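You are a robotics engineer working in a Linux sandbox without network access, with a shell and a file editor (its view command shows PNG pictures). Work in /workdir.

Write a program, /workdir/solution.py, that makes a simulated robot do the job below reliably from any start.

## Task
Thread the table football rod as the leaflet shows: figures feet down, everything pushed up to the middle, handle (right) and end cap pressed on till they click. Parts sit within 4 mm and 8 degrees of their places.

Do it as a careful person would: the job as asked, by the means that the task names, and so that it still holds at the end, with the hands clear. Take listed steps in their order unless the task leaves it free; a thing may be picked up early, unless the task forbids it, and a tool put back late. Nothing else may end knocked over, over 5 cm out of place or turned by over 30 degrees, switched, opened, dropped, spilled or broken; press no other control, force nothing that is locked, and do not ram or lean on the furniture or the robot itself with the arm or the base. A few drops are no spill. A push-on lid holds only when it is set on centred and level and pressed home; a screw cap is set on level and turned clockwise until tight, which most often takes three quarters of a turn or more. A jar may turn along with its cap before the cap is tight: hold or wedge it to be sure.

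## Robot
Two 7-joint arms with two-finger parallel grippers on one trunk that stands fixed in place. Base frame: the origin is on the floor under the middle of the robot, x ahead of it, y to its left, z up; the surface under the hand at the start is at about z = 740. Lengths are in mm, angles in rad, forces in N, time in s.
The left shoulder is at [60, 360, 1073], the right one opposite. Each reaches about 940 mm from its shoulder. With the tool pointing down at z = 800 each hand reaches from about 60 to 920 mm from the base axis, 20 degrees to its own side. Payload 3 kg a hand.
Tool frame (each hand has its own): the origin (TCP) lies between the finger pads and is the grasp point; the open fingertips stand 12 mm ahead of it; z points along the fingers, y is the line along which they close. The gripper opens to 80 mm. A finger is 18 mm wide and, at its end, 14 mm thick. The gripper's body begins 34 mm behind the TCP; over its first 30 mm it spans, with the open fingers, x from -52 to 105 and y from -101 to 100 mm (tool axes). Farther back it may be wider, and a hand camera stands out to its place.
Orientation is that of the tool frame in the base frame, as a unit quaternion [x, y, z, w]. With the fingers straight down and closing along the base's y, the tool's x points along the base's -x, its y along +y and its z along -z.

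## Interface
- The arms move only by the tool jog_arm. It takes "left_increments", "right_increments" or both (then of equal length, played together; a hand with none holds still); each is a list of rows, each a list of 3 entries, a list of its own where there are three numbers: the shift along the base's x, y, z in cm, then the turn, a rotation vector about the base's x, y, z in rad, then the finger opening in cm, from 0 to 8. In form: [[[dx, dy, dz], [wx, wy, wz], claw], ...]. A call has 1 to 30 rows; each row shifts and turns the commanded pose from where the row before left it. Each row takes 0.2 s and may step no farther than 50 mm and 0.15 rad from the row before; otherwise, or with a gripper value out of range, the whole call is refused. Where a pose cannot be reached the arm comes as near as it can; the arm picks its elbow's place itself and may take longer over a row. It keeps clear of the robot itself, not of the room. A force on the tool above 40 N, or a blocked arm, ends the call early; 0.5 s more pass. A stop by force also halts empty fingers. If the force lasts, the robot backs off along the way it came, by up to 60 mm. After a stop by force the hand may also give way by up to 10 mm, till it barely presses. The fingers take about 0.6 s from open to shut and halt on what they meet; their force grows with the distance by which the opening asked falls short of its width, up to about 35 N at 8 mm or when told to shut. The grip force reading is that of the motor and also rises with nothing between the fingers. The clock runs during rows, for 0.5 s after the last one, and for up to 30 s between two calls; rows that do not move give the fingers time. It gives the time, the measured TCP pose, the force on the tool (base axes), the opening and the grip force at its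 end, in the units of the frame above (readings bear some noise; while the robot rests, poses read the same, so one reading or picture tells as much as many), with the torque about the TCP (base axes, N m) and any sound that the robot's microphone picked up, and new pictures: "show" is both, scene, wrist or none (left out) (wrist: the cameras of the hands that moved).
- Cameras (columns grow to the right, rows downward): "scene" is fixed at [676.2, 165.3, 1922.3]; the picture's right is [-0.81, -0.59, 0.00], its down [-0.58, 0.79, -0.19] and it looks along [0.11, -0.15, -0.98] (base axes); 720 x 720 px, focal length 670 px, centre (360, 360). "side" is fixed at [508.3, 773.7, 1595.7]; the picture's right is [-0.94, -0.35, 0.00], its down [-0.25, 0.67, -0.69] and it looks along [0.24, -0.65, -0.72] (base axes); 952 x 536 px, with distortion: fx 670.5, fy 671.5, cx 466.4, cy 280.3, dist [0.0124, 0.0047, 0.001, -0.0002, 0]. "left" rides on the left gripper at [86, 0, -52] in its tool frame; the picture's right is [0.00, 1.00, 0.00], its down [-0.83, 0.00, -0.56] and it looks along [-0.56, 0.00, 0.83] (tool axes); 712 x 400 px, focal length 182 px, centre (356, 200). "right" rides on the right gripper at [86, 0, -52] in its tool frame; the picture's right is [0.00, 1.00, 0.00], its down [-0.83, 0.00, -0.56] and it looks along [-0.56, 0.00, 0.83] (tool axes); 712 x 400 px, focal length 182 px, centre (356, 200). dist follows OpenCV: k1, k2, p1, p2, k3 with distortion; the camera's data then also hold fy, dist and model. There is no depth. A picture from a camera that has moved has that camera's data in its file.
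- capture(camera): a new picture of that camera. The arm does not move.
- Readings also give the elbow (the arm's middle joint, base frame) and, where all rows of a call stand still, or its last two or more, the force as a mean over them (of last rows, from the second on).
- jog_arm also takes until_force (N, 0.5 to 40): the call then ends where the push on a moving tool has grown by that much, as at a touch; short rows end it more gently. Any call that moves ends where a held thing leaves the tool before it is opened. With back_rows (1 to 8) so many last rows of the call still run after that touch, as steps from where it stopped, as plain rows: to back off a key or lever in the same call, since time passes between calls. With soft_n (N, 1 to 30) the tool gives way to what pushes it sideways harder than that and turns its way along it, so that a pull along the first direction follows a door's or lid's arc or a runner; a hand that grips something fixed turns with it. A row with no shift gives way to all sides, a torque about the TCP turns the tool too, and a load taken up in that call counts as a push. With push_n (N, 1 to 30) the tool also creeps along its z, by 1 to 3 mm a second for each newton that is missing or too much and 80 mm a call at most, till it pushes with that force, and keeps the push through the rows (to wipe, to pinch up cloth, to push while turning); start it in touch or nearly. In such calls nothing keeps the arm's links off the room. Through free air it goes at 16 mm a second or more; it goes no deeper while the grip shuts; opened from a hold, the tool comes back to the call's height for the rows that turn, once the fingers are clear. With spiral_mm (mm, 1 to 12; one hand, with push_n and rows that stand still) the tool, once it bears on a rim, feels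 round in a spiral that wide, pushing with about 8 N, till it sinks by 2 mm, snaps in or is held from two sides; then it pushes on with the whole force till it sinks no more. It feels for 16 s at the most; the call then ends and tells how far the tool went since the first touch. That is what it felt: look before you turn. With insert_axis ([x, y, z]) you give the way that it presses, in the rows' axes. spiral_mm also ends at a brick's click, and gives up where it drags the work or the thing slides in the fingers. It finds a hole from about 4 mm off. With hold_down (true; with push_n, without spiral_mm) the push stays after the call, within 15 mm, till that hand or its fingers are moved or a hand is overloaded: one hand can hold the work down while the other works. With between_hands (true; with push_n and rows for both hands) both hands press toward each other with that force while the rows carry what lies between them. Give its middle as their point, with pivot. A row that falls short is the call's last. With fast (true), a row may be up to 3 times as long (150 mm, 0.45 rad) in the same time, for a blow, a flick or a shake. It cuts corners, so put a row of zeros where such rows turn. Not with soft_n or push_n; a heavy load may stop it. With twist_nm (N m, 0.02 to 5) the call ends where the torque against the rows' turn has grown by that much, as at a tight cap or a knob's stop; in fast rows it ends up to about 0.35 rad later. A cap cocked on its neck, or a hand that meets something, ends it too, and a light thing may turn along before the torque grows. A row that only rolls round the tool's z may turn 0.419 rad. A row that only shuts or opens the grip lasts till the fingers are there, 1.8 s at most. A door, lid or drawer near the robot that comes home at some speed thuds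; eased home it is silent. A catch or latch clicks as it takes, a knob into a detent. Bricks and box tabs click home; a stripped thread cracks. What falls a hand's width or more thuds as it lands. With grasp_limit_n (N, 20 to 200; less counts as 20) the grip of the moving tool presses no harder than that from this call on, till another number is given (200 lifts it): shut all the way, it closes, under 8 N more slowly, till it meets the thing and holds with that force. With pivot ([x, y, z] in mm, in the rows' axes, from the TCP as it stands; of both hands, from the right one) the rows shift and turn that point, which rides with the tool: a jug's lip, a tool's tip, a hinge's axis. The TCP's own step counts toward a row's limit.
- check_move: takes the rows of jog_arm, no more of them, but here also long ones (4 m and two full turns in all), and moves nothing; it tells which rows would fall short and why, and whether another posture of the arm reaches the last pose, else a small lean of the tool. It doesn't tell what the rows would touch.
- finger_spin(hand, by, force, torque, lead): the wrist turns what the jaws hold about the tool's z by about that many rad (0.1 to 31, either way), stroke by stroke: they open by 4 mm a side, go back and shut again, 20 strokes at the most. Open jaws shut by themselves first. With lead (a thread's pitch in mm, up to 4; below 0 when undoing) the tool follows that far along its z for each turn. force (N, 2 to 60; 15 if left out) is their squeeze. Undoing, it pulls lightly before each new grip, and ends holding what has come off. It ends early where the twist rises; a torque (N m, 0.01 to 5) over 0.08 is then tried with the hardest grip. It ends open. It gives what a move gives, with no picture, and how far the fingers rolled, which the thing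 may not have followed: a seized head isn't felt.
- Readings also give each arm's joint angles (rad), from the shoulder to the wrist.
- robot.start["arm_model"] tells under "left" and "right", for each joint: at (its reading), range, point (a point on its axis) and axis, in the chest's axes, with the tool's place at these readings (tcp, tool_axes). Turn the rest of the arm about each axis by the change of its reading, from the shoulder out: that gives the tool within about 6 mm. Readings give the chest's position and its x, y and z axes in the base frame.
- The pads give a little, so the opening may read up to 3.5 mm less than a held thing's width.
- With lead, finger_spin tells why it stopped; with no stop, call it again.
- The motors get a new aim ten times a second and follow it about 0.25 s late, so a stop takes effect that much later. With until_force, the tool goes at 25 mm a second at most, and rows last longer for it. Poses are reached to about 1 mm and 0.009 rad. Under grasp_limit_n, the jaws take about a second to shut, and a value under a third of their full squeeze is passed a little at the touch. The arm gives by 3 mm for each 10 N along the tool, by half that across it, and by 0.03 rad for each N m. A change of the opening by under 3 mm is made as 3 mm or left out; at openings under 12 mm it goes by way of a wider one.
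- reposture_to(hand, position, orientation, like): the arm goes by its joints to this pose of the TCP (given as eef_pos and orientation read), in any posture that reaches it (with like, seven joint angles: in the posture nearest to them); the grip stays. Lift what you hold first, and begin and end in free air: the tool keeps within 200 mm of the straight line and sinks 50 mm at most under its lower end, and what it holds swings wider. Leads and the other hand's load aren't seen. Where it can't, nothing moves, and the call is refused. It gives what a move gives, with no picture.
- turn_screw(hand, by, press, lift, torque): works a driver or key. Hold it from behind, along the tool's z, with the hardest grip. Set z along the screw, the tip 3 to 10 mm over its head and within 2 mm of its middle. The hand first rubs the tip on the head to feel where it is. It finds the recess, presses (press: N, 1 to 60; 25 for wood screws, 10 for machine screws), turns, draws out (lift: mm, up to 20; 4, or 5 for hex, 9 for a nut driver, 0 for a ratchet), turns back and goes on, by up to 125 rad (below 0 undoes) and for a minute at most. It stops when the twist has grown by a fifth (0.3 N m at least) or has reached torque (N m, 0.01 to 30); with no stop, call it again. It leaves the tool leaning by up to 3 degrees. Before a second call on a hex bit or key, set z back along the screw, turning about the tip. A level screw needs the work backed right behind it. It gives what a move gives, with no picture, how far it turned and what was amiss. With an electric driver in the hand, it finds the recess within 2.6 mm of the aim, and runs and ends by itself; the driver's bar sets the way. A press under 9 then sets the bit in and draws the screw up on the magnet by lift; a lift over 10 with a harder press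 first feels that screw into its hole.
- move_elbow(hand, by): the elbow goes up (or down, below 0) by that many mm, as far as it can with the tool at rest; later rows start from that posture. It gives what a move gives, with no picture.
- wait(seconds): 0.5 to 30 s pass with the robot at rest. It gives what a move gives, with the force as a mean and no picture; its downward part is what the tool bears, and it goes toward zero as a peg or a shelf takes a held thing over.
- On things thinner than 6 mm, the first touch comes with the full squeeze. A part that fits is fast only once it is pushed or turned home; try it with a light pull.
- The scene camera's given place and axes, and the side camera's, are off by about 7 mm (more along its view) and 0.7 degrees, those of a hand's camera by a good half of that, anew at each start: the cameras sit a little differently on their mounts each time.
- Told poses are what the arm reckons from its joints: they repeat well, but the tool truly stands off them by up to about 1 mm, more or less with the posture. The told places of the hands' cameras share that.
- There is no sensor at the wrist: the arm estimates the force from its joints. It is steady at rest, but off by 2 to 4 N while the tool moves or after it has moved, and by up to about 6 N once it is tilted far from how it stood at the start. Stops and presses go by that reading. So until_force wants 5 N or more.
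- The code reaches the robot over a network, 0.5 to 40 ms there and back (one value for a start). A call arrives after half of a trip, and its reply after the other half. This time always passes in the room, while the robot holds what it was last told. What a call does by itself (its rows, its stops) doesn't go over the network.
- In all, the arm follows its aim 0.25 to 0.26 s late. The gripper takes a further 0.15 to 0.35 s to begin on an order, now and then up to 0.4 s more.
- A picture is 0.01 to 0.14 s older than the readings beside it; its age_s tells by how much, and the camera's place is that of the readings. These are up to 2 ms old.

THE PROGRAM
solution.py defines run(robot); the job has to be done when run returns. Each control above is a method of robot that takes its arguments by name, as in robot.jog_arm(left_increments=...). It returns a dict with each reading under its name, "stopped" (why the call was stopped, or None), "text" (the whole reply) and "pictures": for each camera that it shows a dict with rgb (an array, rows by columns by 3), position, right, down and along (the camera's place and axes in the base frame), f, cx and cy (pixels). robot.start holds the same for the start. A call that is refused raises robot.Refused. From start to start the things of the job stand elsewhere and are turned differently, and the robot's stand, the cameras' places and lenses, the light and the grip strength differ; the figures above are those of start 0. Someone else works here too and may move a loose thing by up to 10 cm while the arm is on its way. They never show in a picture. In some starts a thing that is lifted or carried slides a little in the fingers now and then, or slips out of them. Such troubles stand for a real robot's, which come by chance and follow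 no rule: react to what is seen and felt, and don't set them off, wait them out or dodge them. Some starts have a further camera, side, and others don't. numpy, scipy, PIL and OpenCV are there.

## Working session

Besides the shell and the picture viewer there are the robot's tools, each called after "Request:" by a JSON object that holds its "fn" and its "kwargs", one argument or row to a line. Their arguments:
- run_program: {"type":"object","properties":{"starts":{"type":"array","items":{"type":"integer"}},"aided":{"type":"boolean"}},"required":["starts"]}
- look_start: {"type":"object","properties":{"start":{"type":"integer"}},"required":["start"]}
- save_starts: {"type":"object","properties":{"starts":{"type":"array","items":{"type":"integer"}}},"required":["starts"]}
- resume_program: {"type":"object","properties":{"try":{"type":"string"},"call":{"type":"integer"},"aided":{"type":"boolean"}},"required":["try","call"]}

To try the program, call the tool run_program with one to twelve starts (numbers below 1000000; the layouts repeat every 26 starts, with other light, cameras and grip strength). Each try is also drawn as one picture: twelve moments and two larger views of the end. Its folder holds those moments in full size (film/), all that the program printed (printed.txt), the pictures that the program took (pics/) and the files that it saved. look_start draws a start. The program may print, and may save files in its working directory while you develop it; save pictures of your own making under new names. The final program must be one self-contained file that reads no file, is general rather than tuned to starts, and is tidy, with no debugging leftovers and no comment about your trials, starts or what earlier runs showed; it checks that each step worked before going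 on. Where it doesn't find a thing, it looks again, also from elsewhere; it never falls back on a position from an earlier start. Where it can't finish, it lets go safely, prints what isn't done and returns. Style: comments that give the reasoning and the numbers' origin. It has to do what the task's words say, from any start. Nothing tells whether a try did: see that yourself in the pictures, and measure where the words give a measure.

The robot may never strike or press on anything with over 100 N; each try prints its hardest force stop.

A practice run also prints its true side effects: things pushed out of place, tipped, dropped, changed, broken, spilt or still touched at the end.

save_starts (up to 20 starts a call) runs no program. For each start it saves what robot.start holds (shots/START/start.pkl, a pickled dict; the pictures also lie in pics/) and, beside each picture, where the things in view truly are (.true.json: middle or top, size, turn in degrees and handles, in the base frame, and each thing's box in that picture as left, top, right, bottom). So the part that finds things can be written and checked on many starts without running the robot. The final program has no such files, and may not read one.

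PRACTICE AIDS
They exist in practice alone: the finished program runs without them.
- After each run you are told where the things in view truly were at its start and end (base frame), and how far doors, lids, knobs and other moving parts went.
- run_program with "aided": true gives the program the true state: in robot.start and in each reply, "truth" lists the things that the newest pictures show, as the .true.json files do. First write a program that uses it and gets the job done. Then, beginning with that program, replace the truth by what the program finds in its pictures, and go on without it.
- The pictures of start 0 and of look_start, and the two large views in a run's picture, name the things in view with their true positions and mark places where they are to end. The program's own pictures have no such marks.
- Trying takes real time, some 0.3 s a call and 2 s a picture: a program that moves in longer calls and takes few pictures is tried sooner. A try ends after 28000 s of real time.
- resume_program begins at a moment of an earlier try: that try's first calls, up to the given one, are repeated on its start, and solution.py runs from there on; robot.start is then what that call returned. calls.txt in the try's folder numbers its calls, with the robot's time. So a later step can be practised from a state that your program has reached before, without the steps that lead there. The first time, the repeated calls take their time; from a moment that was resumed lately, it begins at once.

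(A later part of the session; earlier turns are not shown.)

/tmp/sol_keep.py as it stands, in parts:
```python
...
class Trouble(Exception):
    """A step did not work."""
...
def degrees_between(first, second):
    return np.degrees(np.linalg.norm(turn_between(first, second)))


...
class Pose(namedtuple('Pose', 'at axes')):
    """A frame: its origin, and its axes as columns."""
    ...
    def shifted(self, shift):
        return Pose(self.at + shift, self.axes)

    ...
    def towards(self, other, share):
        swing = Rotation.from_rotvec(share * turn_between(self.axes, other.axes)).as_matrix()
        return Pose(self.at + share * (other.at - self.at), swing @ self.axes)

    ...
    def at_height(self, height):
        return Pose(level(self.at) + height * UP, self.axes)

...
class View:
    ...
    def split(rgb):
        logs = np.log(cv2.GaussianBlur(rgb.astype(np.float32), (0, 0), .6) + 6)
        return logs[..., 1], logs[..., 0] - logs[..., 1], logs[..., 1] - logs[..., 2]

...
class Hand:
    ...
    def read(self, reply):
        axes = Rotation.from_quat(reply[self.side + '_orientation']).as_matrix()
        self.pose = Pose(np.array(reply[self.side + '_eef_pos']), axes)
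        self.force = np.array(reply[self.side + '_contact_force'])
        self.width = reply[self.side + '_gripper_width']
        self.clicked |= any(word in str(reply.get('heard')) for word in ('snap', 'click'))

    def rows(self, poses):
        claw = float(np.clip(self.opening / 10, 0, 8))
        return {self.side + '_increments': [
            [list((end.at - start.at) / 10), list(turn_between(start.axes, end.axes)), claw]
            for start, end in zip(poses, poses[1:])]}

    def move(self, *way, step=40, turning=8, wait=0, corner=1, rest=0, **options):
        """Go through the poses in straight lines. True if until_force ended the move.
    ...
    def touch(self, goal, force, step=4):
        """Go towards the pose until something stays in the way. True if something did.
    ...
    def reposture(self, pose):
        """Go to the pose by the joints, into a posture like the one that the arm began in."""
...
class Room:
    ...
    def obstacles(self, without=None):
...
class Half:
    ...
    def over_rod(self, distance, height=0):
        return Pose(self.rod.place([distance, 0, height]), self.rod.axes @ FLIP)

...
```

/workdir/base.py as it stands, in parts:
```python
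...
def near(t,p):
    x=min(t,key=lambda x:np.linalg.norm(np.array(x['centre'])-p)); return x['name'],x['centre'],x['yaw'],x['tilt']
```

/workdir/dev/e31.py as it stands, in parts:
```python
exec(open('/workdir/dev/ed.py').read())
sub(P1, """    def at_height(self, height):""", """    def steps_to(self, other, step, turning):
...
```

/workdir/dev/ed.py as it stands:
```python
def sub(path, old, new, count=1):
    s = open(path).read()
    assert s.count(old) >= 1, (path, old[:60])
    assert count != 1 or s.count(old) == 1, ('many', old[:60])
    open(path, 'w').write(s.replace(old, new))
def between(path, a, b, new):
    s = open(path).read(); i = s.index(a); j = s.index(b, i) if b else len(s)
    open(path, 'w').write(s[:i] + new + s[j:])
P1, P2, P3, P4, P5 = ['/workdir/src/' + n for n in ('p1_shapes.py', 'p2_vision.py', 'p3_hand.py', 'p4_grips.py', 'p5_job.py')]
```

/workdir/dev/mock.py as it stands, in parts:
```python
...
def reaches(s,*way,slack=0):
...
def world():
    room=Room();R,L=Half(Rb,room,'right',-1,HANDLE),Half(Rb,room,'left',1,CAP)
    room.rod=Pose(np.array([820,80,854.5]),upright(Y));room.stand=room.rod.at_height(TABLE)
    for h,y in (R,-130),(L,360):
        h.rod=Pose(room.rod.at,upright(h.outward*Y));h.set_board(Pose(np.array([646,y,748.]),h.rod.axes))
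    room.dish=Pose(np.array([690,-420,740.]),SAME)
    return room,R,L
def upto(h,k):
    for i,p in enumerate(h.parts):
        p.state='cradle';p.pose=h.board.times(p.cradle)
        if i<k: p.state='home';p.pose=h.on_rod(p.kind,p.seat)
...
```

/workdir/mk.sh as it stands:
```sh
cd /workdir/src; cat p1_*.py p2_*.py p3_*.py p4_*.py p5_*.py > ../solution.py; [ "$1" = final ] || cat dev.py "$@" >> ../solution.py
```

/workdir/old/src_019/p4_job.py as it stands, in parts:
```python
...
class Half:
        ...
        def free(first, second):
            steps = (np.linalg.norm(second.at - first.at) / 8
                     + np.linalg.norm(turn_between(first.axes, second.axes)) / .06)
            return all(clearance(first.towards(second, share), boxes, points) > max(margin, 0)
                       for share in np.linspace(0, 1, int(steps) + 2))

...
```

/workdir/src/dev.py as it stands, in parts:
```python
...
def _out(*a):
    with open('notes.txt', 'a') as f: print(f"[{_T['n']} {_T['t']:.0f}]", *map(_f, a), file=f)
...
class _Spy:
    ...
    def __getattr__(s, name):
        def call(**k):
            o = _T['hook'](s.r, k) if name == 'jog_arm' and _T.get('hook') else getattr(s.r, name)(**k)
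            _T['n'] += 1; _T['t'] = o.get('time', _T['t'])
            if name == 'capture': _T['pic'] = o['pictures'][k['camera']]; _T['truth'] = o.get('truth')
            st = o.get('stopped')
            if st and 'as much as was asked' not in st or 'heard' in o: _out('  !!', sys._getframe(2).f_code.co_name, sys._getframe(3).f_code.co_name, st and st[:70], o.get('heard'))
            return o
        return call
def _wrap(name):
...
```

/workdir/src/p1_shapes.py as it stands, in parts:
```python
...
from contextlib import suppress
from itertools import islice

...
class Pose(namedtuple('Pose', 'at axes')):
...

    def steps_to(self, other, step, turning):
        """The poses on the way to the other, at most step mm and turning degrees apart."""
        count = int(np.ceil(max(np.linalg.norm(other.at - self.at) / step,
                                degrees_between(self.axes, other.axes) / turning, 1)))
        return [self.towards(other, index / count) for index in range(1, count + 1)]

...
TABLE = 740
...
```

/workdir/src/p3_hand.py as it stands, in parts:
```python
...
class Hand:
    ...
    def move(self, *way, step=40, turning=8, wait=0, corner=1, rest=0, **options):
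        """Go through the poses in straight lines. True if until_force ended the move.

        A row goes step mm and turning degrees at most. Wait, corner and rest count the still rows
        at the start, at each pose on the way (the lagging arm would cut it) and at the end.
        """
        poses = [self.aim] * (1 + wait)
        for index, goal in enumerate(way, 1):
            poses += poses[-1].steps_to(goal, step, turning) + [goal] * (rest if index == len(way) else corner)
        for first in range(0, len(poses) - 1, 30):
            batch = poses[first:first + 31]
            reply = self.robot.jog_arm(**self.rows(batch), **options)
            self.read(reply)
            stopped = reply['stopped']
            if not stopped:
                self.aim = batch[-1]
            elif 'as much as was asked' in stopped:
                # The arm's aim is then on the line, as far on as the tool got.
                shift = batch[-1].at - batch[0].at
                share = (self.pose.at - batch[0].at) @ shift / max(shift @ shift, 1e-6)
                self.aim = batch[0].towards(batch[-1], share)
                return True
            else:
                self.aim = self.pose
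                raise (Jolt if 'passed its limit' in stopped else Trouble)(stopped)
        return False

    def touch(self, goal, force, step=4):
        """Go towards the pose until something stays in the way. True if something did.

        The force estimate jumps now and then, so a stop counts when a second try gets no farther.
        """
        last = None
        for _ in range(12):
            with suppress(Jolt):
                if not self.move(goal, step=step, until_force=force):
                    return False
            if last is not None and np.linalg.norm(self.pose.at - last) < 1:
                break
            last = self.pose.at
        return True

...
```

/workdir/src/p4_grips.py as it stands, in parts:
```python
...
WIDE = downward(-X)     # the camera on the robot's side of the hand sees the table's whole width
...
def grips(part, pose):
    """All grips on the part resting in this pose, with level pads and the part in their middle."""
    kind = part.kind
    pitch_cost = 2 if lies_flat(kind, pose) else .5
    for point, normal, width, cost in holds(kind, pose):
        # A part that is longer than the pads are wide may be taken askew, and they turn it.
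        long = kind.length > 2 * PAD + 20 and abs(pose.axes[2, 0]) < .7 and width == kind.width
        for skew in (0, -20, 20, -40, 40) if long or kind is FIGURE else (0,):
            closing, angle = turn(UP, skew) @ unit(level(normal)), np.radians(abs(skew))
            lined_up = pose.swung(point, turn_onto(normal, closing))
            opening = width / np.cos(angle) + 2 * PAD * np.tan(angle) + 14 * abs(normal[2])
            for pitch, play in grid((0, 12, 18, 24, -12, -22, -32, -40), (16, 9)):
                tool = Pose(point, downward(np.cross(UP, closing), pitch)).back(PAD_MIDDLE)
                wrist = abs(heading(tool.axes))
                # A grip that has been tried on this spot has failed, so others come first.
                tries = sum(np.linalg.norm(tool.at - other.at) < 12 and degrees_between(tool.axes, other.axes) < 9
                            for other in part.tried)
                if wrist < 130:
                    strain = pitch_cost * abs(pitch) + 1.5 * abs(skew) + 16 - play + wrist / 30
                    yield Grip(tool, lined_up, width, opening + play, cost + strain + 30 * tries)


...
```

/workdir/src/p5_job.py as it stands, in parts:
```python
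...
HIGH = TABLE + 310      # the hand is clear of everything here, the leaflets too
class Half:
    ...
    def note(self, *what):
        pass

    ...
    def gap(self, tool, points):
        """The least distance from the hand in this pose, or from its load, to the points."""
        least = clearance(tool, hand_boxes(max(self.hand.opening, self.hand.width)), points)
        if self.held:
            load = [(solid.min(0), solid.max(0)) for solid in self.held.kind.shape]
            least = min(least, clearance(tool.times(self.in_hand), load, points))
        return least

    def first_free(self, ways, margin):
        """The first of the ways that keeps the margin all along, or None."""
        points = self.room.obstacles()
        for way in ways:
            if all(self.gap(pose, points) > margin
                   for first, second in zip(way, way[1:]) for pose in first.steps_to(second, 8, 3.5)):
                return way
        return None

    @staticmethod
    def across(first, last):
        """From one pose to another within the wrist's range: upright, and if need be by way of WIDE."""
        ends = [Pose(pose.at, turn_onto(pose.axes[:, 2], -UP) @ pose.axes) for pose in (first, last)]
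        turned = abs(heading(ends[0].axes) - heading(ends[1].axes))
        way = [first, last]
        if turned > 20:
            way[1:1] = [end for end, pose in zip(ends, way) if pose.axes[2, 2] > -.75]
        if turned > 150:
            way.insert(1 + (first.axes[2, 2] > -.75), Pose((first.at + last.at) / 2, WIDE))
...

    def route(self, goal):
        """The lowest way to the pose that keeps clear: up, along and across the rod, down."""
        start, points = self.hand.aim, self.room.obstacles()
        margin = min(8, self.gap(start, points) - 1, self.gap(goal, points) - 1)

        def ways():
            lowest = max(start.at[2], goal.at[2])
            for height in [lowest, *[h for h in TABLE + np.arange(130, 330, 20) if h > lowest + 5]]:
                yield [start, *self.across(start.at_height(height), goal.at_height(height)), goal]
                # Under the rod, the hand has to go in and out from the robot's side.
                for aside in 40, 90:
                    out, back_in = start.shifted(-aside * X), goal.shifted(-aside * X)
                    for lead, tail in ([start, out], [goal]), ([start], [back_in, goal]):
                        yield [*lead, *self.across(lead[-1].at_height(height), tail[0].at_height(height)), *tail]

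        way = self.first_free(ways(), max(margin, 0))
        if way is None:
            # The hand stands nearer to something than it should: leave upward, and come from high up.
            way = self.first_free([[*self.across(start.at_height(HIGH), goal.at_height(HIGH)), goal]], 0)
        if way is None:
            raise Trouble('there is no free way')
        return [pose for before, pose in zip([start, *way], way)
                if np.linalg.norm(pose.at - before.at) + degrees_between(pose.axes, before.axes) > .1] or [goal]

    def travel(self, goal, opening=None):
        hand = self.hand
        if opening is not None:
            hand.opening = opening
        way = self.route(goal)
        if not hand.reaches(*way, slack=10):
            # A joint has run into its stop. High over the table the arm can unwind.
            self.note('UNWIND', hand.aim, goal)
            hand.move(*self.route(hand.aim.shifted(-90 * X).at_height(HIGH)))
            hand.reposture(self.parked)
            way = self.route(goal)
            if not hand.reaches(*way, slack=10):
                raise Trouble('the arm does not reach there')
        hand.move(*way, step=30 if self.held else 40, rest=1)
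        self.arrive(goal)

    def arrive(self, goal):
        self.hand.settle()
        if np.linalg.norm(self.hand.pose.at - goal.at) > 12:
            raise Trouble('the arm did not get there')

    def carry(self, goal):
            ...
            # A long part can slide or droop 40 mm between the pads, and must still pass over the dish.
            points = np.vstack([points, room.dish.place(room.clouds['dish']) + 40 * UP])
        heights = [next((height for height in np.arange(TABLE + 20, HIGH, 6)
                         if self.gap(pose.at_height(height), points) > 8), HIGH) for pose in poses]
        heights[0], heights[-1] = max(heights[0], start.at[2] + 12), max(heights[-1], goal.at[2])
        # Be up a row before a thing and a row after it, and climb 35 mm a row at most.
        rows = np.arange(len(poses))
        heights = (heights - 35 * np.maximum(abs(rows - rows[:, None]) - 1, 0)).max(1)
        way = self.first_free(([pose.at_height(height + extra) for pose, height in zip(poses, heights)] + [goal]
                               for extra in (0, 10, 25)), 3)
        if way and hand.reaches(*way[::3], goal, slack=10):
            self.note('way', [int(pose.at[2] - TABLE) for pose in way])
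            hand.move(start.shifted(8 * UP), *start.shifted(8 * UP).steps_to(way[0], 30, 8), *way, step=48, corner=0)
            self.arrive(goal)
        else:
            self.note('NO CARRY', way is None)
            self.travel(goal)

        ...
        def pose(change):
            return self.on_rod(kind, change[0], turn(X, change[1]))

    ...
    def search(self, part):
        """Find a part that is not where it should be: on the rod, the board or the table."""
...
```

```bash
cd /workdir && cp -r src old/src_033 && python3 - <<'E'
exec(open('dev/ed.py').read())
between(P3, "        poses = [self.aim] * (1 + wait)\n", "    def touch(", '''        poses = [self.aim] * (1 + wait)
        for index, goal in enumerate(way, 1):
            poses += poses[-1].steps_to(goal, step, turning) + [goal] * (rest if index == len(way) else corner)
        for first in range(0, len(poses) - 1, 30):
            batch = poses[first:first + 31]
            reply = self.robot.jog_arm(**self.rows(batch), **options)
            self.read(reply)
            stopped, short = reply['stopped'], re.search(r'out of reach.*?row (\\d+)', reply['text'])
            if stopped and 'as much as was asked' in stopped:
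                # The arm's aim is then on the line, as far on as the tool got.
                shift = batch[-1].at - batch[0].at
                share = (self.pose.at - batch[0].at) @ shift / max(shift @ shift, 1e-6)
                self.aim = batch[0].towards(batch[-1], share)
                return True
            self.aim = self.pose if stopped or short else batch[-1]
            if stopped:
                raise (Jolt if 'passed its limit' in stopped else Trouble)(stopped)
            if short:
                # A row that falls short ends the call. After a near miss the move goes on.
                missed, *others = poses[first + int(short[1]):]
                if not self.pose.near(missed, 12, 6):
                    raise Trouble('the arm does not reach there')
                return self.move(*others, step=step, turning=turning, corner=0, **options)
        return False

''')
sub(P1, '''    def steps_to(self''', '''    def near(self, other, distance, degrees):
        return np.linalg.norm(self.at - other.at) < distance and degrees_between(self.axes, other.axes) < degrees

    def steps_to(self''')
sub(P4, '''                tries = sum(np.linalg.norm(tool.at - other.at) < 12 and degrees_between(tool.axes, other.axes) < 9
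                            for other in part.tried)
''', '''                tries = sum(tool.near(other, 12, 9) for other in part.tried)
''')
between(P5, "    def first_free(", "    @staticmethod\n    def across", '''    def free(self, ways, margin):
        """Those of the ways that keep the margin all along."""
        points = self.room.obstacles()
        return (way for way in ways if all(
            self.gap(pose, points) > margin
            for first, second in zip(way, way[1:]) for pose in first.steps_to(second, 8, 3.5)))

''')
between(P5, "    def route(", "    def arrive(", '''    def route(self, goal):
        """The lowest way to the pose that is clear and in reach, or None: up, across, down."""
        start, points = self.hand.aim, self.room.obstacles()
        margin = np.clip(min(self.gap(start, points), self.gap(goal, points)) - 1, 0, 8)

        def crossing(lead, height, tail):
            return [*lead, *self.across(lead[-1].at_height(height), tail[0].at_height(height)), *tail]

        def ways():
            # Far out, the arm may reach only at less than the higher end's height.
            low, high = sorted([start.at[2], goal.at[2]])
            for height in [*np.arange(high, low - 1, -30), *np.arange(max(high + 15, TABLE + 130), HIGH + 1, 20)]:
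                yield crossing([start], height, [goal])
                # Under the rod, the hand has to go in and out from the robot's side.
                for aside in 40, 90:
                    yield crossing([start, start.shifted(-aside * X)], height, [goal])
                    yield crossing([start], height, [goal.shifted(-aside * X), goal])

        clear = self.free(ways(), margin)
        # With none, the hand stands nearer to something than it should, and has to leave upward.
        first = list(islice(clear, 1)) or self.free([crossing([start], HIGH, [goal])[1:]], 0)
        for way in chain(first, clear):
            if self.hand.reaches(*way, slack=10):
                return [pose for before, pose in zip([start, *way], way) if not pose.near(before, .1, .1)]
        return None

    def travel(self, goal, opening=None):
        hand = self.hand
        if opening is not None:
            hand.opening = opening
        way = self.route(goal)
        if way is None:
            # A joint may have run into its stop. High over the table the arm can unwind.
            self.note('UNWIND', hand.aim, goal)
            upward = self.route(hand.aim.shifted(-90 * X).at_height(HIGH))
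            if upward is not None:
                hand.move(*upward)
                hand.reposture(self.parked)
                way = self.route(goal)
        if way is None:
            raise Trouble('there is no way for the arm')
        hand.move(*way or [goal], step=30 if self.held else 40, rest=1)
        self.arrive(goal)

''')
sub(P5, '''        way = self.first_free(([pose.at_height(height + extra) for pose, height in zip(poses, heights)] + [goal]
                               for extra in (0, 10, 25)), 3)
''', '''        ways = ([pose.at_height(height + extra) for pose, height in zip(poses, heights)] + [goal] * (extra > 0)
                for extra in (0, 10, 25))
        way = next(self.free(ways, 3), None)
''')
sub(P1, "from itertools import islice", "from itertools import chain, islice")
sub('src/dev.py', "            return o\n        return call", "            if name == 'jog_arm' and 'out of reach' in o['text']: _out('  SHORT', sys._getframe(2).f_code.co_name, re.search(r'out of reach.*', o['text'])[0][-70:])\n            return o\n        return call")
E
grep -n "heights\[0\]" -B3 -A12 src/p5_job.py | head -40; cat dev/mock.py | head -60
```

```text
130-            points = np.vstack([points, room.dish.place(room.clouds['dish']) + 40 * UP])
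131-        heights = [next((height for height in np.arange(TABLE + 20, HIGH, 6)
132-                         if self.gap(pose.at_height(height), points) > 8), HIGH) for pose in poses]
133:        heights[0], heights[-1] = max(heights[0], start.at[2] + 12), max(heights[-1], goal.at[2])
134-        # Be up a row before a thing and a row after it, and climb 35 mm a row at most.
135-        rows = np.arange(len(poses))
136-        heights = (heights - 35 * np.maximum(abs(rows - rows[:, None]) - 1, 0)).max(1)
137-        ways = ([pose.at_height(height + extra) for pose, height in zip(poses, heights)] + [goal] * (extra > 0)
138-                for extra in (0, 10, 25))
139-        way = next(self.free(ways, 3), None)
140-        if way and hand.reaches(*way[::3], goal, slack=10):
141-            self.note('way', [int(pose.at[2] - TABLE) for pose in way])
142-            hand.move(start.shifted(8 * UP), *start.shifted(8 * UP).steps_to(way[0], 30, 8), *way, step=48, corner=0)
143-            self.arrive(goal)
144-        else:
145-            self.note('NO CARRY', way is None)
import sys,time;sys.path.insert(0,'/workdir')
import kin,pickle,numpy as np
np.set_printoptions(precision=1,suppress=True,linewidth=220)
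for f in('p1_shapes','p2_vision','p3_hand','p4_grips','p5_job'): exec(open(f'/workdir/src/{f}.py').read())
class Rb: start=kin.d
_c={}
def reaches(s,*way,slack=0):
    s.calls=getattr(s,'calls',0)+1
    q=None;prev=s.aim
    for p in way:
        key=(s.side,tuple(np.round(p.at)),tuple(np.round(p.axes.ravel(),2)))
        if key not in _c:
            n=int(degrees_between(prev.axes,p.axes)/50)+1
            for k in range(1,n+1):
                m=prev.towards(p,k/n); q,e,a=kin.ik(s.side,m.at,m.axes,q)
            _c[key]=(q,e<1.5 and a<.01)
        q,ok=_c[key];prev=p
        if not ok: return False
    return True
Hand.reaches=reaches
def world():
    room=Room();R,L=Half(Rb,room,'right',-1,HANDLE),Half(Rb,room,'left',1,CAP)
    room.rod=Pose(np.array([820,80,854.5]),upright(Y));room.stand=room.rod.at_height(TABLE)
    for h,y in (R,-130),(L,360):
        h.rod=Pose(room.rod.at,upright(h.outward*Y));h.set_board(Pose(np.array([646,y,748.]),h.rod.axes))
    room.dish=Pose(np.array([690,-420,740.]),SAME)
    return room,R,L
def upto(h,k):
    for i,p in enumerate(h.parts):
        p.state='cradle';p.pose=h.board.times(p.cradle)
        if i<k: p.state='home';p.pose=h.on_rod(p.kind,p.seat)
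if __name__=='__main__':
    room,R,L=world();rng=np.random.default_rng(int(sys.argv[1]))
    for n in range(int(sys.argv[2])):
        h=(R,L)[n%2];k=rng.integers(9);upto(R,9);upto(L,0);upto(h,k);part=h.parts[k];ways=resting_poses(part.kind)
        while 1:
            m=rng.integers(len(ways))
            if part.kind is FIGURE and m==0 or part.kind is WASHER and m==0: continue
            p=h.rod.place([rng.uniform(200,540),h.outward*rng.uniform(-50,220),0]);yaw=rng.uniform(-180,180) if rng.random()<.5 else rng.normal(90,10)
            pose=Pose(p,turn(UP,yaw)@ways[m].axes).at_height(room.support(p)+ways[m].at[2])
            if cdist(pose.place(part.cloud),(lambda P:P[(np.linalg.norm(P-pose.at,axis=1)<120)&(abs(P[:,2]-748)>.1)])(room.obstacles(part))).min(initial=99)>3 and len({room.support(c) for c in pose.place(part.cloud)})==1: break
        part.state='loose';part.pose=pose;t=time.time();h.hand.calls=0
        try:
            g,s,pl=h.plan(part);r=f'head {heading(g.tool.axes):.0f} pitch {np.degrees(np.arcsin(-g.tool.axes[2,0])):.0f} w {g.width} op {g.opening:.0f} dz {g.tool.at[2]-pose.at[2]:.1f} '+(f'place {pl.at}' if pl else f'direct {(h.first_stage(part.kind,g.tool.inverse().times(g.part),s)[0].axes[:,2])}')
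        except Stuck: r='STUCK'
        print(h.hand.side[0],k,part.kind.name,'mode',m,'at',h.rod.local(pose.at)[:2]*[1,h.outward],f'yaw {yaw:.0f}',r,f'{time.time()-t:.1f}s {h.hand.calls}',flush=True)
```

```bash
cd /workdir && python3 - <<'E'
exec(open('dev/ed.py').read())
sub(P5, " + [goal] * (extra > 0)\n", " + [goal]\n")
E
sh mk.sh && python3 - <<'E'
import sys; sys.argv=['x']
src=open('/workdir/dev/mock.py').read().split("if __name__")[0]
exec(src)
room,R,L=world(); upto(R,9); upto(L,7)
h=L; h.hand.aim=Pose(np.array([624,362,950.]),WIDE); h.hand.opening=80
for goal in Pose(np.array([872,440,853.]),WIDE), Pose(np.array([700,440,800.]),WIDE), h.hand.aim, h.over_rod(380,60):
    t=time.time(); w=h.route(goal); print(None if w is None else [p.at for p in w], round(time.time()-t,2))
E
```

```text
None 2.33
[array([700., 440., 950.]), array([700., 440., 800.])] 0.1
[] 0.0
[array([820., 460., 950.]), array([820. , 460. , 914.5])] 0.14
```

Request:
{"fn": "run_program", "kwargs": {
  "starts": [312,313,314,315,316,317,318,319,320,321,322,323]
}}

```text
start 312: the program ran to its end; ended at 774 s after 591 calls; force stops 1, the hardest at 51 N; side effects: none; picture: runs/036_start312/film.png
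truly, at the start (base frame, mm): football figure middle [748.0, -18.0, 800.0], turned -89.0 degrees; spacer tube middle [672.0, -64.0, 759.0], turned -89.0 degrees; football figure middle [748.0, -78.0, 800.0], turned -89.0 degrees; nylon washer middle [749.0, -133.0, 763.0], turned -89.0 degrees; buffer spring middle [673.0, -179.0, 758.0], turned -89.0 degrees; nylon washer middle [749.0, -180.0, 763.0], turned -89.0 degrees; rubber bumper middle [674.0, -247.0, 762.0], turned -89.0 degrees; rod bearing middle [675.0, -309.0, 765.0], turned -89.0 degrees; football figure middle [687.0, 94.0, 800.0], turned -107.0 degrees; spacer tube middle [628.0, 159.0, 759.0], turned -107.0 degrees; football figure middle [705.0, 151.0, 800.0], turned -107.0 degrees; nylon washer middle [721.0, 203.0, 763.0], turned -107.0 degrees; buffer spring middle [662.0, 269.0, 758.0], turned -107.0 degrees; nylon washer middle [735.0, 248.0, 763.0], turned -107.0 degrees; rubber bumper middle [683.0, 334.0, 762.0], turned -107.0 degrees; rod bearing middle [701.0, 393.0, 765.0], turned -107.0 degrees
truly, at the end (base frame, mm): football figure middle [642.0, 60.0, 758.0], turned 74.0 degrees; spacer tube middle [669.0, -65.0, 759.0], turned -90.0 degrees; football figure middle [744.0, -80.0, 800.0], turned -90.0 degrees; nylon washer middle [745.0, -135.0, 763.0], turned -90.0 degrees; buffer spring middle [669.0, -180.0, 758.0], turned -91.0 degrees; nylon washer middle [744.0, -182.0, 763.0], turned -91.0 degrees; rubber bumper middle [667.0, -247.0, 763.0], turned -91.0 degrees; rod bearing middle [666.0, -309.0, 765.0], turned -91.0 degrees; football figure middle [820.0, 150.0, 834.0], turned -90.0 degrees; spacer tube middle [820.0, 220.0, 854.0], turned -90.0 degrees; football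 figure middle [820.0, 290.0, 834.0], turned -90.0 degrees; nylon washer middle [820.0, 304.0, 854.0], turned -90.0 degrees; buffer spring middle [820.0, 327.0, 854.0], turned -90.0 degrees; nylon washer middle [820.0, 349.0, 854.0], turned -90.0 degrees; rubber bumper middle [820.0, 363.0, 854.0], turned -90.0 degrees; rod bearing middle [820.0, 389.0, 854.0], turned -90.0 degrees
Not done: right half: the figure lies where the hand cannot take it; not on the right half: figure, tube, figure, washer, spring, washer, bumper, bearing, handle; left half: the cap would not go to its place; not on the left half: cap.

start 313: the program ran to its end; ended at 592 s after 436 calls; force stops 0; side effects: none; picture: runs/036_start313/film.png
truly, at the start (base frame, mm): football figure middle [690.0, 42.0, 800.0], turned -86.0 degrees; spacer tube middle [616.0, -7.0, 759.0], turned -86.0 degrees; football figure middle [693.0, -17.0, 800.0], turned -86.0 degrees; nylon washer middle [697.0, -72.0, 763.0], turned -86.0 degrees; buffer spring middle [623.0, -122.0, 758.0], turned -86.0 degrees; nylon washer middle [699.0, -119.0, 763.0], turned -86.0 degrees; rubber bumper middle [628.0, -190.0, 762.0], turned -86.0 degrees; rod bearing middle [631.0, -252.0, 765.0], turned -86.0 degrees; football figure middle [685.0, 180.0, 800.0], turned -92.0 degrees; spacer tube middle [611.0, 227.0, 759.0], turned -92.0 degrees; football figure middle [687.0, 240.0, 800.0], turned -92.0 degrees; nylon washer middle [689.0, 294.0, 763.0], turned -92.0 degrees; buffer spring middle [614.0, 342.0, 758.0], turned -92.0 degrees; nylon washer middle [690.0, 341.0, 763.0], turned -92.0 degrees; rubber bumper middle [617.0, 410.0, 762.0], turned -92.0 degrees; rod bearing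 middle [619.0, 472.0, 765.0], turned -92.0 degrees
truly, at the end (base frame, mm): football figure middle [820.0, 10.0, 834.0], turned -90.0 degrees; spacer tube middle [820.0, -59.0, 854.0], turned -90.0 degrees; football figure middle [820.0, -129.0, 834.0], turned -90.0 degrees; nylon washer middle [820.0, -144.0, 854.0], turned -90.0 degrees; buffer spring middle [820.0, -166.0, 854.0], turned -90.0 degrees; nylon washer middle [820.0, -189.0, 854.0], turned -90.0 degrees; rubber bumper middle [820.0, -202.0, 854.0], turned -90.0 degrees; rod bearing middle [820.0, -228.0, 854.0], turned -90.0 degrees; football figure middle [820.0, 150.0, 834.0], turned -90.0 degrees; spacer tube middle [820.0, 220.0, 854.0], turned -90.0 degrees; football figure middle [820.0, 290.0, 834.0], turned -90.0 degrees; nylon washer middle [820.0, 304.0, 854.0], turned -90.0 degrees; buffer spring middle [820.0, 327.0, 854.0], turned -90.0 degrees; nylon washer middle [820.0, 350.0, 855.0], turned -89.0 degrees; rubber bumper middle [820.0, 363.0, 854.0], turned -89.0 degrees; rod bearing middle [820.0, 389.0, 854.0], turned -90.0 degrees
The rod is threaded.

start 314: the program ran to its end; ended at 629 s after 464 calls; force stops 0; side effects: none; picture: runs/036_start314/film.png
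truly, at the start (base frame, mm): football figure middle [723.0, -6.0, 800.0], turned -74.0 degrees; spacer tube middle [662.0, -71.0, 759.0], turned -74.0 degrees; football figure middle [739.0, -64.0, 800.0], turned -74.0 degrees; nylon washer middle [754.0, -117.0, 763.0], turned -74.0 degrees; buffer spring middle [694.0, -181.0, 758.0], turned -74.0 degrees; nylon washer middle [767.0, -162.0, 763.0], turned -74.0 degrees; rubber bumper middle [712.0, -246.0, 762.0], turned -74.0 degrees; rod bearing middle [730.0, -306.0, 765.0], turned -74.0 degrees; football figure middle [701.0, 193.0, 800.0], turned -109.0 degrees; spacer tube middle [644.0, 260.0, 759.0], turned -109.0 degrees; football figure middle [721.0, 250.0, 800.0], turned -109.0 degrees; nylon washer middle [739.0, 302.0, 763.0], turned -109.0 degrees; buffer spring middle [681.0, 369.0, 758.0], turned -109.0 degrees; nylon washer middle [754.0, 346.0, 763.0], turned -109.0 degrees; rubber bumper middle [703.0, 433.0, 762.0], turned -109.0 degrees; rod bearing middle [723.0, 492.0, 765.0], turned -109.0 degrees
truly, at the end (base frame, mm): football figure middle [820.0, 10.0, 834.0], turned -90.0 degrees; spacer tube middle [820.0, -59.0, 854.0], turned -90.0 degrees; football figure middle [818.0, -129.0, 835.0], turned -90.0 degrees; nylon washer middle [820.0, -144.0, 854.0], turned -90.0 degrees; buffer spring middle [820.0, -166.0, 854.0], turned -90.0 degrees; nylon washer middle [820.0, -189.0, 854.0], turned -91.0 degrees; rubber bumper middle [820.0, -202.0, 854.0], turned -91.0 degrees; rod bearing middle [820.0, -229.0, 854.0], turned -90.0 degrees; football figure middle [820.0, 150.0, 834.0], turned -90.0 degrees; spacer tube middle [820.0, 220.0, 854.0], turned -90.0 degrees; football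 figure middle [820.0, 290.0, 834.0], turned -90.0 degrees; nylon washer middle [820.0, 304.0, 854.0], turned -90.0 degrees; buffer spring middle [820.0, 327.0, 854.0], turned -90.0 degrees; nylon washer middle [820.0, 350.0, 854.0], turned -89.0 degrees; rubber bumper middle [820.0, 363.0, 855.0], turned -89.0 degrees; rod bearing middle [820.0, 389.0, 854.0], turned -90.0 degrees
The rod is threaded.

start 315: the program ran to its end; ended at 599 s after 445 calls; force stops 0; side effects: none; picture: runs/036_start315/film.png
truly, at the start (base frame, mm): football figure middle [691.0, 14.0, 800.0], turned -90.0 degrees; spacer tube middle [615.0, -31.0, 759.0], turned -90.0 degrees; football figure middle [691.0, -46.0, 800.0], turned -90.0 degrees; nylon washer middle [691.0, -101.0, 763.0], turned -90.0 degrees; buffer spring middle [615.0, -146.0, 758.0], turned -90.0 degrees; nylon washer middle [691.0, -148.0, 763.0], turned -90.0 degrees; rubber bumper middle [616.0, -214.0, 762.0], turned -90.0 degrees; rod bearing middle [616.0, -276.0, 765.0], turned -90.0 degrees; football figure middle [712.0, 134.0, 800.0], turned -85.0 degrees; spacer tube middle [632.0, 172.0, 759.0], turned -85.0 degrees; football figure middle [707.0, 194.0, 800.0], turned -85.0 degrees; nylon washer middle [702.0, 249.0, 763.0], turned -85.0 degrees; buffer spring middle [622.0, 287.0, 758.0], turned -85.0 degrees; nylon washer middle [698.0, 295.0, 763.0], turned -85.0 degrees; rubber bumper middle [616.0, 354.0, 762.0], turned -85.0 degrees; rod bearing middle [610.0, 416.0, 765.0], turned -85.0 degrees
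truly, at the end (base frame, mm): football figure middle [820.0, 10.0, 834.0], turned -90.0 degrees; spacer tube middle [820.0, -59.0, 854.0], turned -90.0 degrees; football figure middle [820.0, -129.0, 834.0], turned -90.0 degrees; nylon washer middle [820.0, -144.0, 854.0], turned -90.0 degrees; buffer spring middle [820.0, -166.0, 854.0], turned -90.0 degrees; nylon washer middle [820.0, -189.0, 854.0], turned -90.0 degrees; rubber bumper middle [820.0, -202.0, 854.0], turned -90.0 degrees; rod bearing middle [820.0, -228.0, 854.0], turned -90.0 degrees; football figure middle [820.0, 150.0, 834.0], turned -90.0 degrees; spacer tube middle [820.0, 220.0, 854.0], turned -90.0 degrees; football figure middle [820.0, 290.0, 834.0], turned -90.0 degrees; nylon washer middle [820.0, 304.0, 854.0], turned -90.0 degrees; buffer spring middle [820.0, 327.0, 854.0], turned -90.0 degrees; nylon washer middle [820.0, 349.0, 854.0], turned -90.0 degrees; rubber bumper middle [820.0, 363.0, 854.0], turned -90.0 degrees; rod bearing middle [820.0, 389.0, 854.0], turned -90.0 degrees
The rod is threaded.

start 316: the program ran to its end; ended at 618 s after 454 calls; force stops 0; side effects: none; picture: runs/036_start316/film.png
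truly, at the start (base frame, mm): football figure middle [705.0, -12.0, 800.0], turned -89.0 degrees; spacer tube middle [629.0, -58.0, 759.0], turned -89.0 degrees; football figure middle [706.0, -72.0, 800.0], turned -89.0 degrees; nylon washer middle [706.0, -127.0, 763.0], turned -89.0 degrees; buffer spring middle [631.0, -173.0, 758.0], turned -89.0 degrees; nylon washer middle [707.0, -174.0, 763.0], turned -89.0 degrees; rubber bumper middle [632.0, -241.0, 762.0], turned -89.0 degrees; rod bearing middle [633.0, -303.0, 765.0], turned -89.0 degrees; football figure middle [723.0, 205.0, 800.0], turned -96.0 degrees; spacer tube middle [652.0, 258.0, 759.0], turned -96.0 degrees; football figure middle [729.0, 265.0, 800.0], turned -96.0 degrees; nylon washer middle [735.0, 319.0, 763.0], turned -96.0 degrees; buffer spring middle [665.0, 372.0, 758.0], turned -96.0 degrees; nylon washer middle [740.0, 366.0, 763.0], turned -96.0 degrees; rubber bumper middle [672.0, 440.0, 762.0], turned -96.0 degrees; rod bearing middle [679.0, 502.0, 765.0], turned -96.0 degrees
truly, at the end (base frame, mm): football figure middle [820.0, 10.0, 834.0], turned -90.0 degrees; spacer tube middle [820.0, -59.0, 854.0], turned -90.0 degrees; football figure middle [820.0, -129.0, 834.0], turned -90.0 degrees; nylon washer middle [820.0, -144.0, 854.0], turned -90.0 degrees; buffer spring middle [820.0, -166.0, 854.0], turned -90.0 degrees; nylon washer middle [820.0, -189.0, 854.0], turned -90.0 degrees; rubber bumper middle [820.0, -202.0, 854.0], turned -90.0 degrees; rod bearing middle [820.0, -228.0, 854.0], turned -90.0 degrees; football figure middle [820.0, 150.0, 834.0], turned -90.0 degrees; spacer tube middle [820.0, 220.0, 854.0], turned -90.0 degrees; football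 figure middle [820.0, 290.0, 834.0], turned -90.0 degrees; nylon washer middle [820.0, 304.0, 854.0], turned -90.0 degrees; buffer spring middle [820.0, 327.0, 854.0], turned -90.0 degrees; nylon washer middle [820.0, 349.0, 854.0], turned -90.0 degrees; rubber bumper middle [820.0, 363.0, 854.0], turned -90.0 degrees; rod bearing middle [820.0, 389.0, 854.0], turned -90.0 degrees
The rod is threaded.

start 317: the program ran to its end; ended at 762 s after 586 calls; force stops 0; side effects: none; picture: runs/036_start317/film.png
truly, at the start (base frame, mm): football figure middle [722.0, -2.0, 800.0], turned -93.0 degrees; spacer tube middle [643.0, -43.0, 759.0], turned -93.0 degrees; football figure middle [719.0, -62.0, 800.0], turned -93.0 degrees; nylon washer middle [716.0, -117.0, 763.0], turned -93.0 degrees; buffer spring middle [638.0, -158.0, 758.0], turned -93.0 degrees; nylon washer middle [713.0, -164.0, 763.0], turned -93.0 degrees; rubber bumper middle [634.0, -226.0, 762.0], turned -93.0 degrees; rod bearing middle [631.0, -288.0, 765.0], turned -93.0 degrees; football figure middle [683.0, 91.0, 800.0], turned -92.0 degrees; spacer tube middle [609.0, 139.0, 759.0], turned -92.0 degrees; football figure middle [685.0, 151.0, 800.0], turned -92.0 degrees; nylon washer middle [688.0, 206.0, 763.0], turned -92.0 degrees; buffer spring middle [614.0, 254.0, 758.0], turned -92.0 degrees; nylon washer middle [690.0, 253.0, 763.0], turned -92.0 degrees; rubber bumper middle [617.0, 322.0, 762.0], turned -92.0 degrees; rod bearing middle [619.0, 384.0, 765.0], turned -92.0 degrees
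truly, at the end (base frame, mm): football figure middle [820.0, 10.0, 834.0], turned -90.0 degrees; spacer tube middle [820.0, -59.0, 854.0], turned -90.0 degrees; football figure middle [820.0, -129.0, 834.0], turned -90.0 degrees; nylon washer middle [820.0, -144.0, 854.0], turned -90.0 degrees; buffer spring middle [820.0, -166.0, 854.0], turned -90.0 degrees; nylon washer middle [820.0, -189.0, 854.0], turned -90.0 degrees; rubber bumper middle [820.0, -202.0, 854.0], turned -90.0 degrees; rod bearing middle [820.0, -228.0, 854.0], turned -90.0 degrees; football figure middle [820.0, 150.0, 834.0], turned -90.0 degrees; spacer tube middle [820.0, 220.0, 854.0], turned -90.0 degrees; football figure middle [820.0, 290.0, 834.0], turned -90.0 degrees; nylon washer middle [820.0, 304.0, 854.0], turned -90.0 degrees; buffer spring middle [820.0, 327.0, 854.0], turned -90.0 degrees; nylon washer middle [820.0, 349.0, 854.0], turned -90.0 degrees; rubber bumper middle [820.0, 363.0, 854.0], turned -90.0 degrees; rod bearing middle [820.0, 389.0, 854.0], turned -90.0 degrees
The rod is threaded.

start 318: the program ran to its end; ended at 679 s after 489 calls; force stops 0; side effects: none; picture: runs/036_start318/film.png
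truly, at the start (base frame, mm): football figure middle [775.0, -18.0, 800.0], turned -99.0 degrees; spacer tube middle [693.0, -50.0, 759.0], turned -99.0 degrees; football figure middle [766.0, -77.0, 800.0], turned -99.0 degrees; nylon washer middle [757.0, -131.0, 763.0], turned -99.0 degrees; buffer spring middle [675.0, -164.0, 758.0], turned -99.0 degrees; nylon washer middle [750.0, -178.0, 763.0], turned -99.0 degrees; rubber bumper middle [664.0, -231.0, 762.0], turned -99.0 degrees; rod bearing middle [655.0, -292.0, 765.0], turned -99.0 degrees; football figure middle [712.0, 131.0, 800.0], turned -105.0 degrees; spacer tube middle [650.0, 194.0, 759.0], turned -105.0 degrees; football figure middle [727.0, 189.0, 800.0], turned -105.0 degrees; nylon washer middle [741.0, 242.0, 763.0], turned -105.0 degrees; buffer spring middle [679.0, 305.0, 758.0], turned -105.0 degrees; nylon washer middle [753.0, 288.0, 763.0], turned -105.0 degrees; rubber bumper middle [696.0, 371.0, 762.0], turned -105.0 degrees; rod bearing middle [712.0, 431.0, 765.0], turned -105.0 degrees
truly, at the end (base frame, mm): football figure middle [820.0, 10.0, 834.0], turned -90.0 degrees; spacer tube middle [820.0, -60.0, 854.0], turned -90.0 degrees; football figure middle [820.0, -130.0, 834.0], turned -90.0 degrees; nylon washer middle [820.0, -144.0, 854.0], turned -90.0 degrees; buffer spring middle [820.0, -167.0, 854.0], turned -90.0 degrees; nylon washer middle [820.0, -189.0, 854.0], turned -91.0 degrees; rubber bumper middle [820.0, -203.0, 854.0], turned -90.0 degrees; rod bearing middle [820.0, -229.0, 854.0], turned -90.0 degrees; football figure middle [820.0, 150.0, 834.0], turned -90.0 degrees; spacer tube middle [820.0, 220.0, 854.0], turned -90.0 degrees;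 football figure middle [820.0, 290.0, 834.0], turned -90.0 degrees; nylon washer middle [820.0, 304.0, 854.0], turned -90.0 degrees; buffer spring middle [820.0, 327.0, 854.0], turned -90.0 degrees; nylon washer middle [820.0, 349.0, 854.0], turned -90.0 degrees; rubber bumper middle [820.0, 363.0, 854.0], turned -90.0 degrees; rod bearing middle [820.0, 389.0, 854.0], turned -90.0 degrees
The rod is threaded.

start 319: the program ran to its end; ended at 692 s after 533 calls; force stops 0; side effects: none; picture: runs/036_start319/film.png
truly, at the start (base frame, mm): football figure middle [699.0, 40.0, 800.0], turned -89.0 degrees; spacer tube middle [624.0, -7.0, 759.0], turned -89.0 degrees; football figure middle [700.0, -20.0, 800.0], turned -89.0 degrees; nylon washer middle [701.0, -75.0, 763.0], turned -89.0 degrees; buffer spring middle [626.0, -122.0, 758.0], turned -89.0 degrees; nylon washer middle [702.0, -122.0, 763.0], turned -89.0 degrees; rubber bumper middle [628.0, -190.0, 762.0], turned -89.0 degrees; rod bearing middle [629.0, -252.0, 765.0], turned -89.0 degrees; football figure middle [691.0, 121.0, 800.0], turned -102.0 degrees; spacer tube middle [626.0, 181.0, 759.0], turned -102.0 degrees; football figure middle [704.0, 179.0, 800.0], turned -102.0 degrees; nylon washer middle [716.0, 233.0, 763.0], turned -102.0 degrees; buffer spring middle [651.0, 293.0, 758.0], turned -102.0 degrees; nylon washer middle [726.0, 279.0, 763.0], turned -102.0 degrees; rubber bumper middle [666.0, 360.0, 762.0], turned -102.0 degrees; rod bearing middle [679.0, 420.0, 765.0], turned -102.0 degrees
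truly, at the end (base frame, mm): football figure middle [820.0, 10.0, 834.0], turned -90.0 degrees; spacer tube middle [820.0, -60.0, 854.0], turned -90.0 degrees; football figure middle [820.0, -129.0, 834.0], turned -90.0 degrees; nylon washer middle [820.0, -144.0, 854.0], turned -90.0 degrees; buffer spring middle [820.0, -166.0, 854.0], turned -90.0 degrees; nylon washer middle [820.0, -189.0, 854.0], turned -90.0 degrees; rubber bumper middle [820.0, -202.0, 854.0], turned -90.0 degrees; rod bearing middle [820.0, -228.0, 854.0], turned -90.0 degrees; football figure middle [820.0, 150.0, 834.0], turned -90.0 degrees; spacer tube middle [820.0, 220.0, 854.0], turned -90.0 degrees; football figure middle [820.0, 290.0, 834.0], turned -90.0 degrees; nylon washer middle [820.0, 304.0, 854.0], turned -90.0 degrees; buffer spring middle [820.0, 327.0, 854.0], turned -90.0 degrees; nylon washer middle [820.0, 350.0, 854.0], turned -90.0 degrees; rubber bumper middle [820.0, 363.0, 854.0], turned -90.0 degrees; rod bearing middle [820.0, 389.0, 854.0], turned -90.0 degrees
The rod is threaded.

start 320: the program ran to its end; ended at 678 s after 504 calls; force stops 0; side effects: none; picture: runs/036_start320/film.png
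truly, at the start (base frame, mm): football figure middle [706.0, 33.0, 800.0], turned -84.0 degrees; spacer tube middle [635.0, -20.0, 759.0], turned -84.0 degrees; football figure middle [712.0, -27.0, 800.0], turned -84.0 degrees; nylon washer middle [718.0, -81.0, 763.0], turned -84.0 degrees; buffer spring middle [647.0, -134.0, 758.0], turned -84.0 degrees; nylon washer middle [723.0, -128.0, 763.0], turned -84.0 degrees; rubber bumper middle [654.0, -202.0, 762.0], turned -84.0 degrees; rod bearing middle [661.0, -263.0, 765.0], turned -84.0 degrees; football figure middle [707.0, 134.0, 800.0], turned -87.0 degrees; spacer tube middle [629.0, 175.0, 759.0], turned -87.0 degrees; football figure middle [704.0, 194.0, 800.0], turned -87.0 degrees; nylon washer middle [701.0, 249.0, 763.0], turned -87.0 degrees; buffer spring middle [623.0, 290.0, 758.0], turned -87.0 degrees; nylon washer middle [699.0, 295.0, 763.0], turned -87.0 degrees; rubber bumper middle [620.0, 358.0, 762.0], turned -87.0 degrees; rod bearing middle [617.0, 420.0, 765.0], turned -87.0 degrees
truly, at the end (base frame, mm): football figure middle [820.0, 10.0, 834.0], turned -90.0 degrees; spacer tube middle [820.0, -60.0, 854.0], turned -90.0 degrees; football figure middle [820.0, -130.0, 834.0], turned -90.0 degrees; nylon washer middle [820.0, -144.0, 854.0], turned -90.0 degrees; buffer spring middle [820.0, -167.0, 854.0], turned -90.0 degrees; nylon washer middle [820.0, -189.0, 854.0], turned -90.0 degrees; rubber bumper middle [820.0, -203.0, 854.0], turned -90.0 degrees; rod bearing middle [820.0, -229.0, 854.0], turned -90.0 degrees; football figure middle [820.0, 150.0, 834.0], turned -90.0 degrees; spacer tube middle [820.0, 220.0, 854.0], turned -90.0 degrees; football figure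 middle [820.0, 290.0, 834.0], turned -90.0 degrees; nylon washer middle [820.0, 304.0, 854.0], turned -90.0 degrees; buffer spring middle [820.0, 327.0, 854.0], turned -90.0 degrees; nylon washer middle [820.0, 349.0, 854.0], turned -90.0 degrees; rubber bumper middle [820.0, 363.0, 854.0], turned -90.0 degrees; rod bearing middle [820.0, 389.0, 854.0], turned -90.0 degrees
The rod is threaded.

start 321: the program ran to its end; ended at 693 s after 497 calls; force stops 0; side effects: none; picture: runs/036_start321/film.png
truly, at the start (base frame, mm): football figure middle [700.0, 29.0, 800.0], turned -70.0 degrees; spacer tube middle [644.0, -40.0, 759.0], turned -70.0 degrees; football figure middle [721.0, -27.0, 800.0], turned -70.0 degrees; nylon washer middle [740.0, -79.0, 763.0], turned -70.0 degrees; buffer spring middle [684.0, -148.0, 758.0], turned -70.0 degrees; nylon washer middle [756.0, -123.0, 763.0], turned -70.0 degrees; rubber bumper middle [708.0, -211.0, 762.0], turned -70.0 degrees; rod bearing middle [729.0, -270.0, 765.0], turned -70.0 degrees; football figure middle [757.0, 187.0, 800.0], turned -79.0 degrees; spacer tube middle [674.0, 217.0, 759.0], turned -79.0 degrees; football figure middle [746.0, 246.0, 800.0], turned -79.0 degrees; nylon washer middle [735.0, 300.0, 763.0], turned -79.0 degrees; buffer spring middle [652.0, 330.0, 758.0], turned -79.0 degrees; nylon washer middle [726.0, 346.0, 763.0], turned -79.0 degrees; rubber bumper middle [639.0, 396.0, 762.0], turned -79.0 degrees; rod bearing middle [627.0, 457.0, 765.0], turned -79.0 degrees
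truly, at the end (base frame, mm): football figure middle [820.0, 10.0, 834.0], turned -90.0 degrees; spacer tube middle [820.0, -59.0, 854.0], turned -90.0 degrees; football figure middle [818.0, -129.0, 835.0], turned -90.0 degrees; nylon washer middle [820.0, -144.0, 854.0], turned -90.0 degrees; buffer spring middle [820.0, -166.0, 854.0], turned -90.0 degrees; nylon washer middle [820.0, -189.0, 854.0], turned -91.0 degrees; rubber bumper middle [820.0, -202.0, 854.0], turned -91.0 degrees; rod bearing middle [820.0, -229.0, 854.0], turned -90.0 degrees; football figure middle [820.0, 150.0, 834.0], turned -90.0 degrees; spacer tube middle [820.0, 220.0, 854.0], turned -90.0 degrees; football figure middle [820.0, 290.0, 834.0], turned -90.0 degrees; nylon washer middle [820.0, 304.0, 854.0], turned -90.0 degrees; buffer spring middle [820.0, 327.0, 854.0], turned -90.0 degrees; nylon washer middle [820.0, 349.0, 854.0], turned -90.0 degrees; rubber bumper middle [820.0, 363.0, 854.0], turned -90.0 degrees; rod bearing middle [820.0, 389.0, 854.0], turned -90.0 degrees
The rod is threaded.

start 322: the program ran to its end; ended at 632 s after 462 calls; force stops 0; side effects: none; picture: runs/036_start322/film.png
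truly, at the start (base frame, mm): football figure middle [723.0, 10.0, 800.0], turned -92.0 degrees; spacer tube middle [645.0, -32.0, 759.0], turned -92.0 degrees; football figure middle [720.0, -50.0, 800.0], turned -92.0 degrees; nylon washer middle [718.0, -105.0, 763.0], turned -92.0 degrees; buffer spring middle [640.0, -147.0, 758.0], turned -92.0 degrees; nylon washer middle [716.0, -152.0, 763.0], turned -92.0 degrees; rubber bumper middle [637.0, -215.0, 762.0], turned -92.0 degrees; rod bearing middle [635.0, -277.0, 765.0], turned -92.0 degrees; football figure middle [695.0, 214.0, 800.0], turned -103.0 degrees; spacer tube middle [631.0, 276.0, 759.0], turned -103.0 degrees; football figure middle [709.0, 273.0, 800.0], turned -103.0 degrees; nylon washer middle [722.0, 326.0, 763.0], turned -103.0 degrees; buffer spring middle [658.0, 388.0, 758.0], turned -103.0 degrees; nylon washer middle [732.0, 372.0, 763.0], turned -103.0 degrees; rubber bumper middle [674.0, 454.0, 762.0], turned -103.0 degrees; rod bearing middle [688.0, 514.0, 765.0], turned -103.0 degrees
truly, at the end (base frame, mm): football figure middle [820.0, 10.0, 834.0], turned -90.0 degrees; spacer tube middle [820.0, -59.0, 854.0], turned -90.0 degrees; football figure middle [820.0, -129.0, 834.0], turned -90.0 degrees; nylon washer middle [820.0, -144.0, 854.0], turned -90.0 degrees; buffer spring middle [820.0, -166.0, 854.0], turned -90.0 degrees; nylon washer middle [820.0, -189.0, 854.0], turned -90.0 degrees; rubber bumper middle [820.0, -202.0, 854.0], turned -90.0 degrees; rod bearing middle [820.0, -228.0, 855.0], turned -90.0 degrees; football figure middle [820.0, 150.0, 834.0], turned -90.0 degrees; spacer tube middle [820.0, 220.0, 854.0], turned -90.0 degrees; football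 figure middle [820.0, 290.0, 834.0], turned -90.0 degrees; nylon washer middle [820.0, 304.0, 854.0], turned -90.0 degrees; buffer spring middle [820.0, 327.0, 854.0], turned -90.0 degrees; nylon washer middle [820.0, 349.0, 854.0], turned -90.0 degrees; rubber bumper middle [820.0, 363.0, 854.0], turned -90.0 degrees; rod bearing middle [820.0, 389.0, 854.0], turned -90.0 degrees
The rod is threaded.

start 323: the program ran to its end; ended at 690 s after 511 calls; force stops 0; side effects: none; picture: runs/036_start323/film.png
truly, at the start (base frame, mm): football figure middle [767.0, -17.0, 800.0], turned -104.0 degrees; spacer tube middle [682.0, -42.0, 759.0], turned -104.0 degrees; football figure middle [752.0, -75.0, 800.0], turned -104.0 degrees; nylon washer middle [739.0, -128.0, 763.0], turned -104.0 degrees; buffer spring middle [654.0, -153.0, 758.0], turned -104.0 degrees; nylon washer middle [727.0, -174.0, 763.0], turned -104.0 degrees; rubber bumper middle [637.0, -219.0, 762.0], turned -104.0 degrees; rod bearing middle [622.0, -279.0, 765.0], turned -104.0 degrees; football figure middle [705.0, 111.0, 800.0], turned -94.0 degrees; spacer tube middle [632.0, 161.0, 759.0], turned -94.0 degrees; football figure middle [709.0, 171.0, 800.0], turned -94.0 degrees; nylon washer middle [713.0, 226.0, 763.0], turned -94.0 degrees; buffer spring middle [640.0, 276.0, 758.0], turned -94.0 degrees; nylon washer middle [716.0, 273.0, 763.0], turned -94.0 degrees; rubber bumper middle [644.0, 344.0, 762.0], turned -94.0 degrees; rod bearing middle [649.0, 405.0, 765.0], turned -94.0 degrees
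truly, at the end (base frame, mm): football figure middle [820.0, 10.0, 834.0], turned -90.0 degrees; spacer tube middle [820.0, -60.0, 854.0], turned -90.0 degrees; football figure middle [820.0, -129.0, 834.0], turned -90.0 degrees; nylon washer middle [820.0, -144.0, 854.0], turned -90.0 degrees; buffer spring middle [820.0, -166.0, 854.0], turned -90.0 degrees; nylon washer middle [820.0, -189.0, 854.0], turned -90.0 degrees; rubber bumper middle [820.0, -202.0, 854.0], turned -90.0 degrees; rod bearing middle [820.0, -228.0, 854.0], turned -90.0 degrees; football figure middle [820.0, 150.0, 834.0], turned -90.0 degrees; spacer tube middle [820.0, 220.0, 854.0], turned -90.0 degrees; football figure middle [820.0, 290.0, 834.0], turned -90.0 degrees; nylon washer middle [820.0, 305.0, 854.0], turned -90.0 degrees; buffer spring middle [820.0, 327.0, 854.0], turned -90.0 degrees; nylon washer middle [820.0, 350.0, 854.0], turned -90.0 degrees; rubber bumper middle [820.0, 363.0, 854.0], turned -90.0 degrees; rod bearing middle [820.0, 389.0, 854.0], turned -90.0 degrees
The rod is threaded.
```

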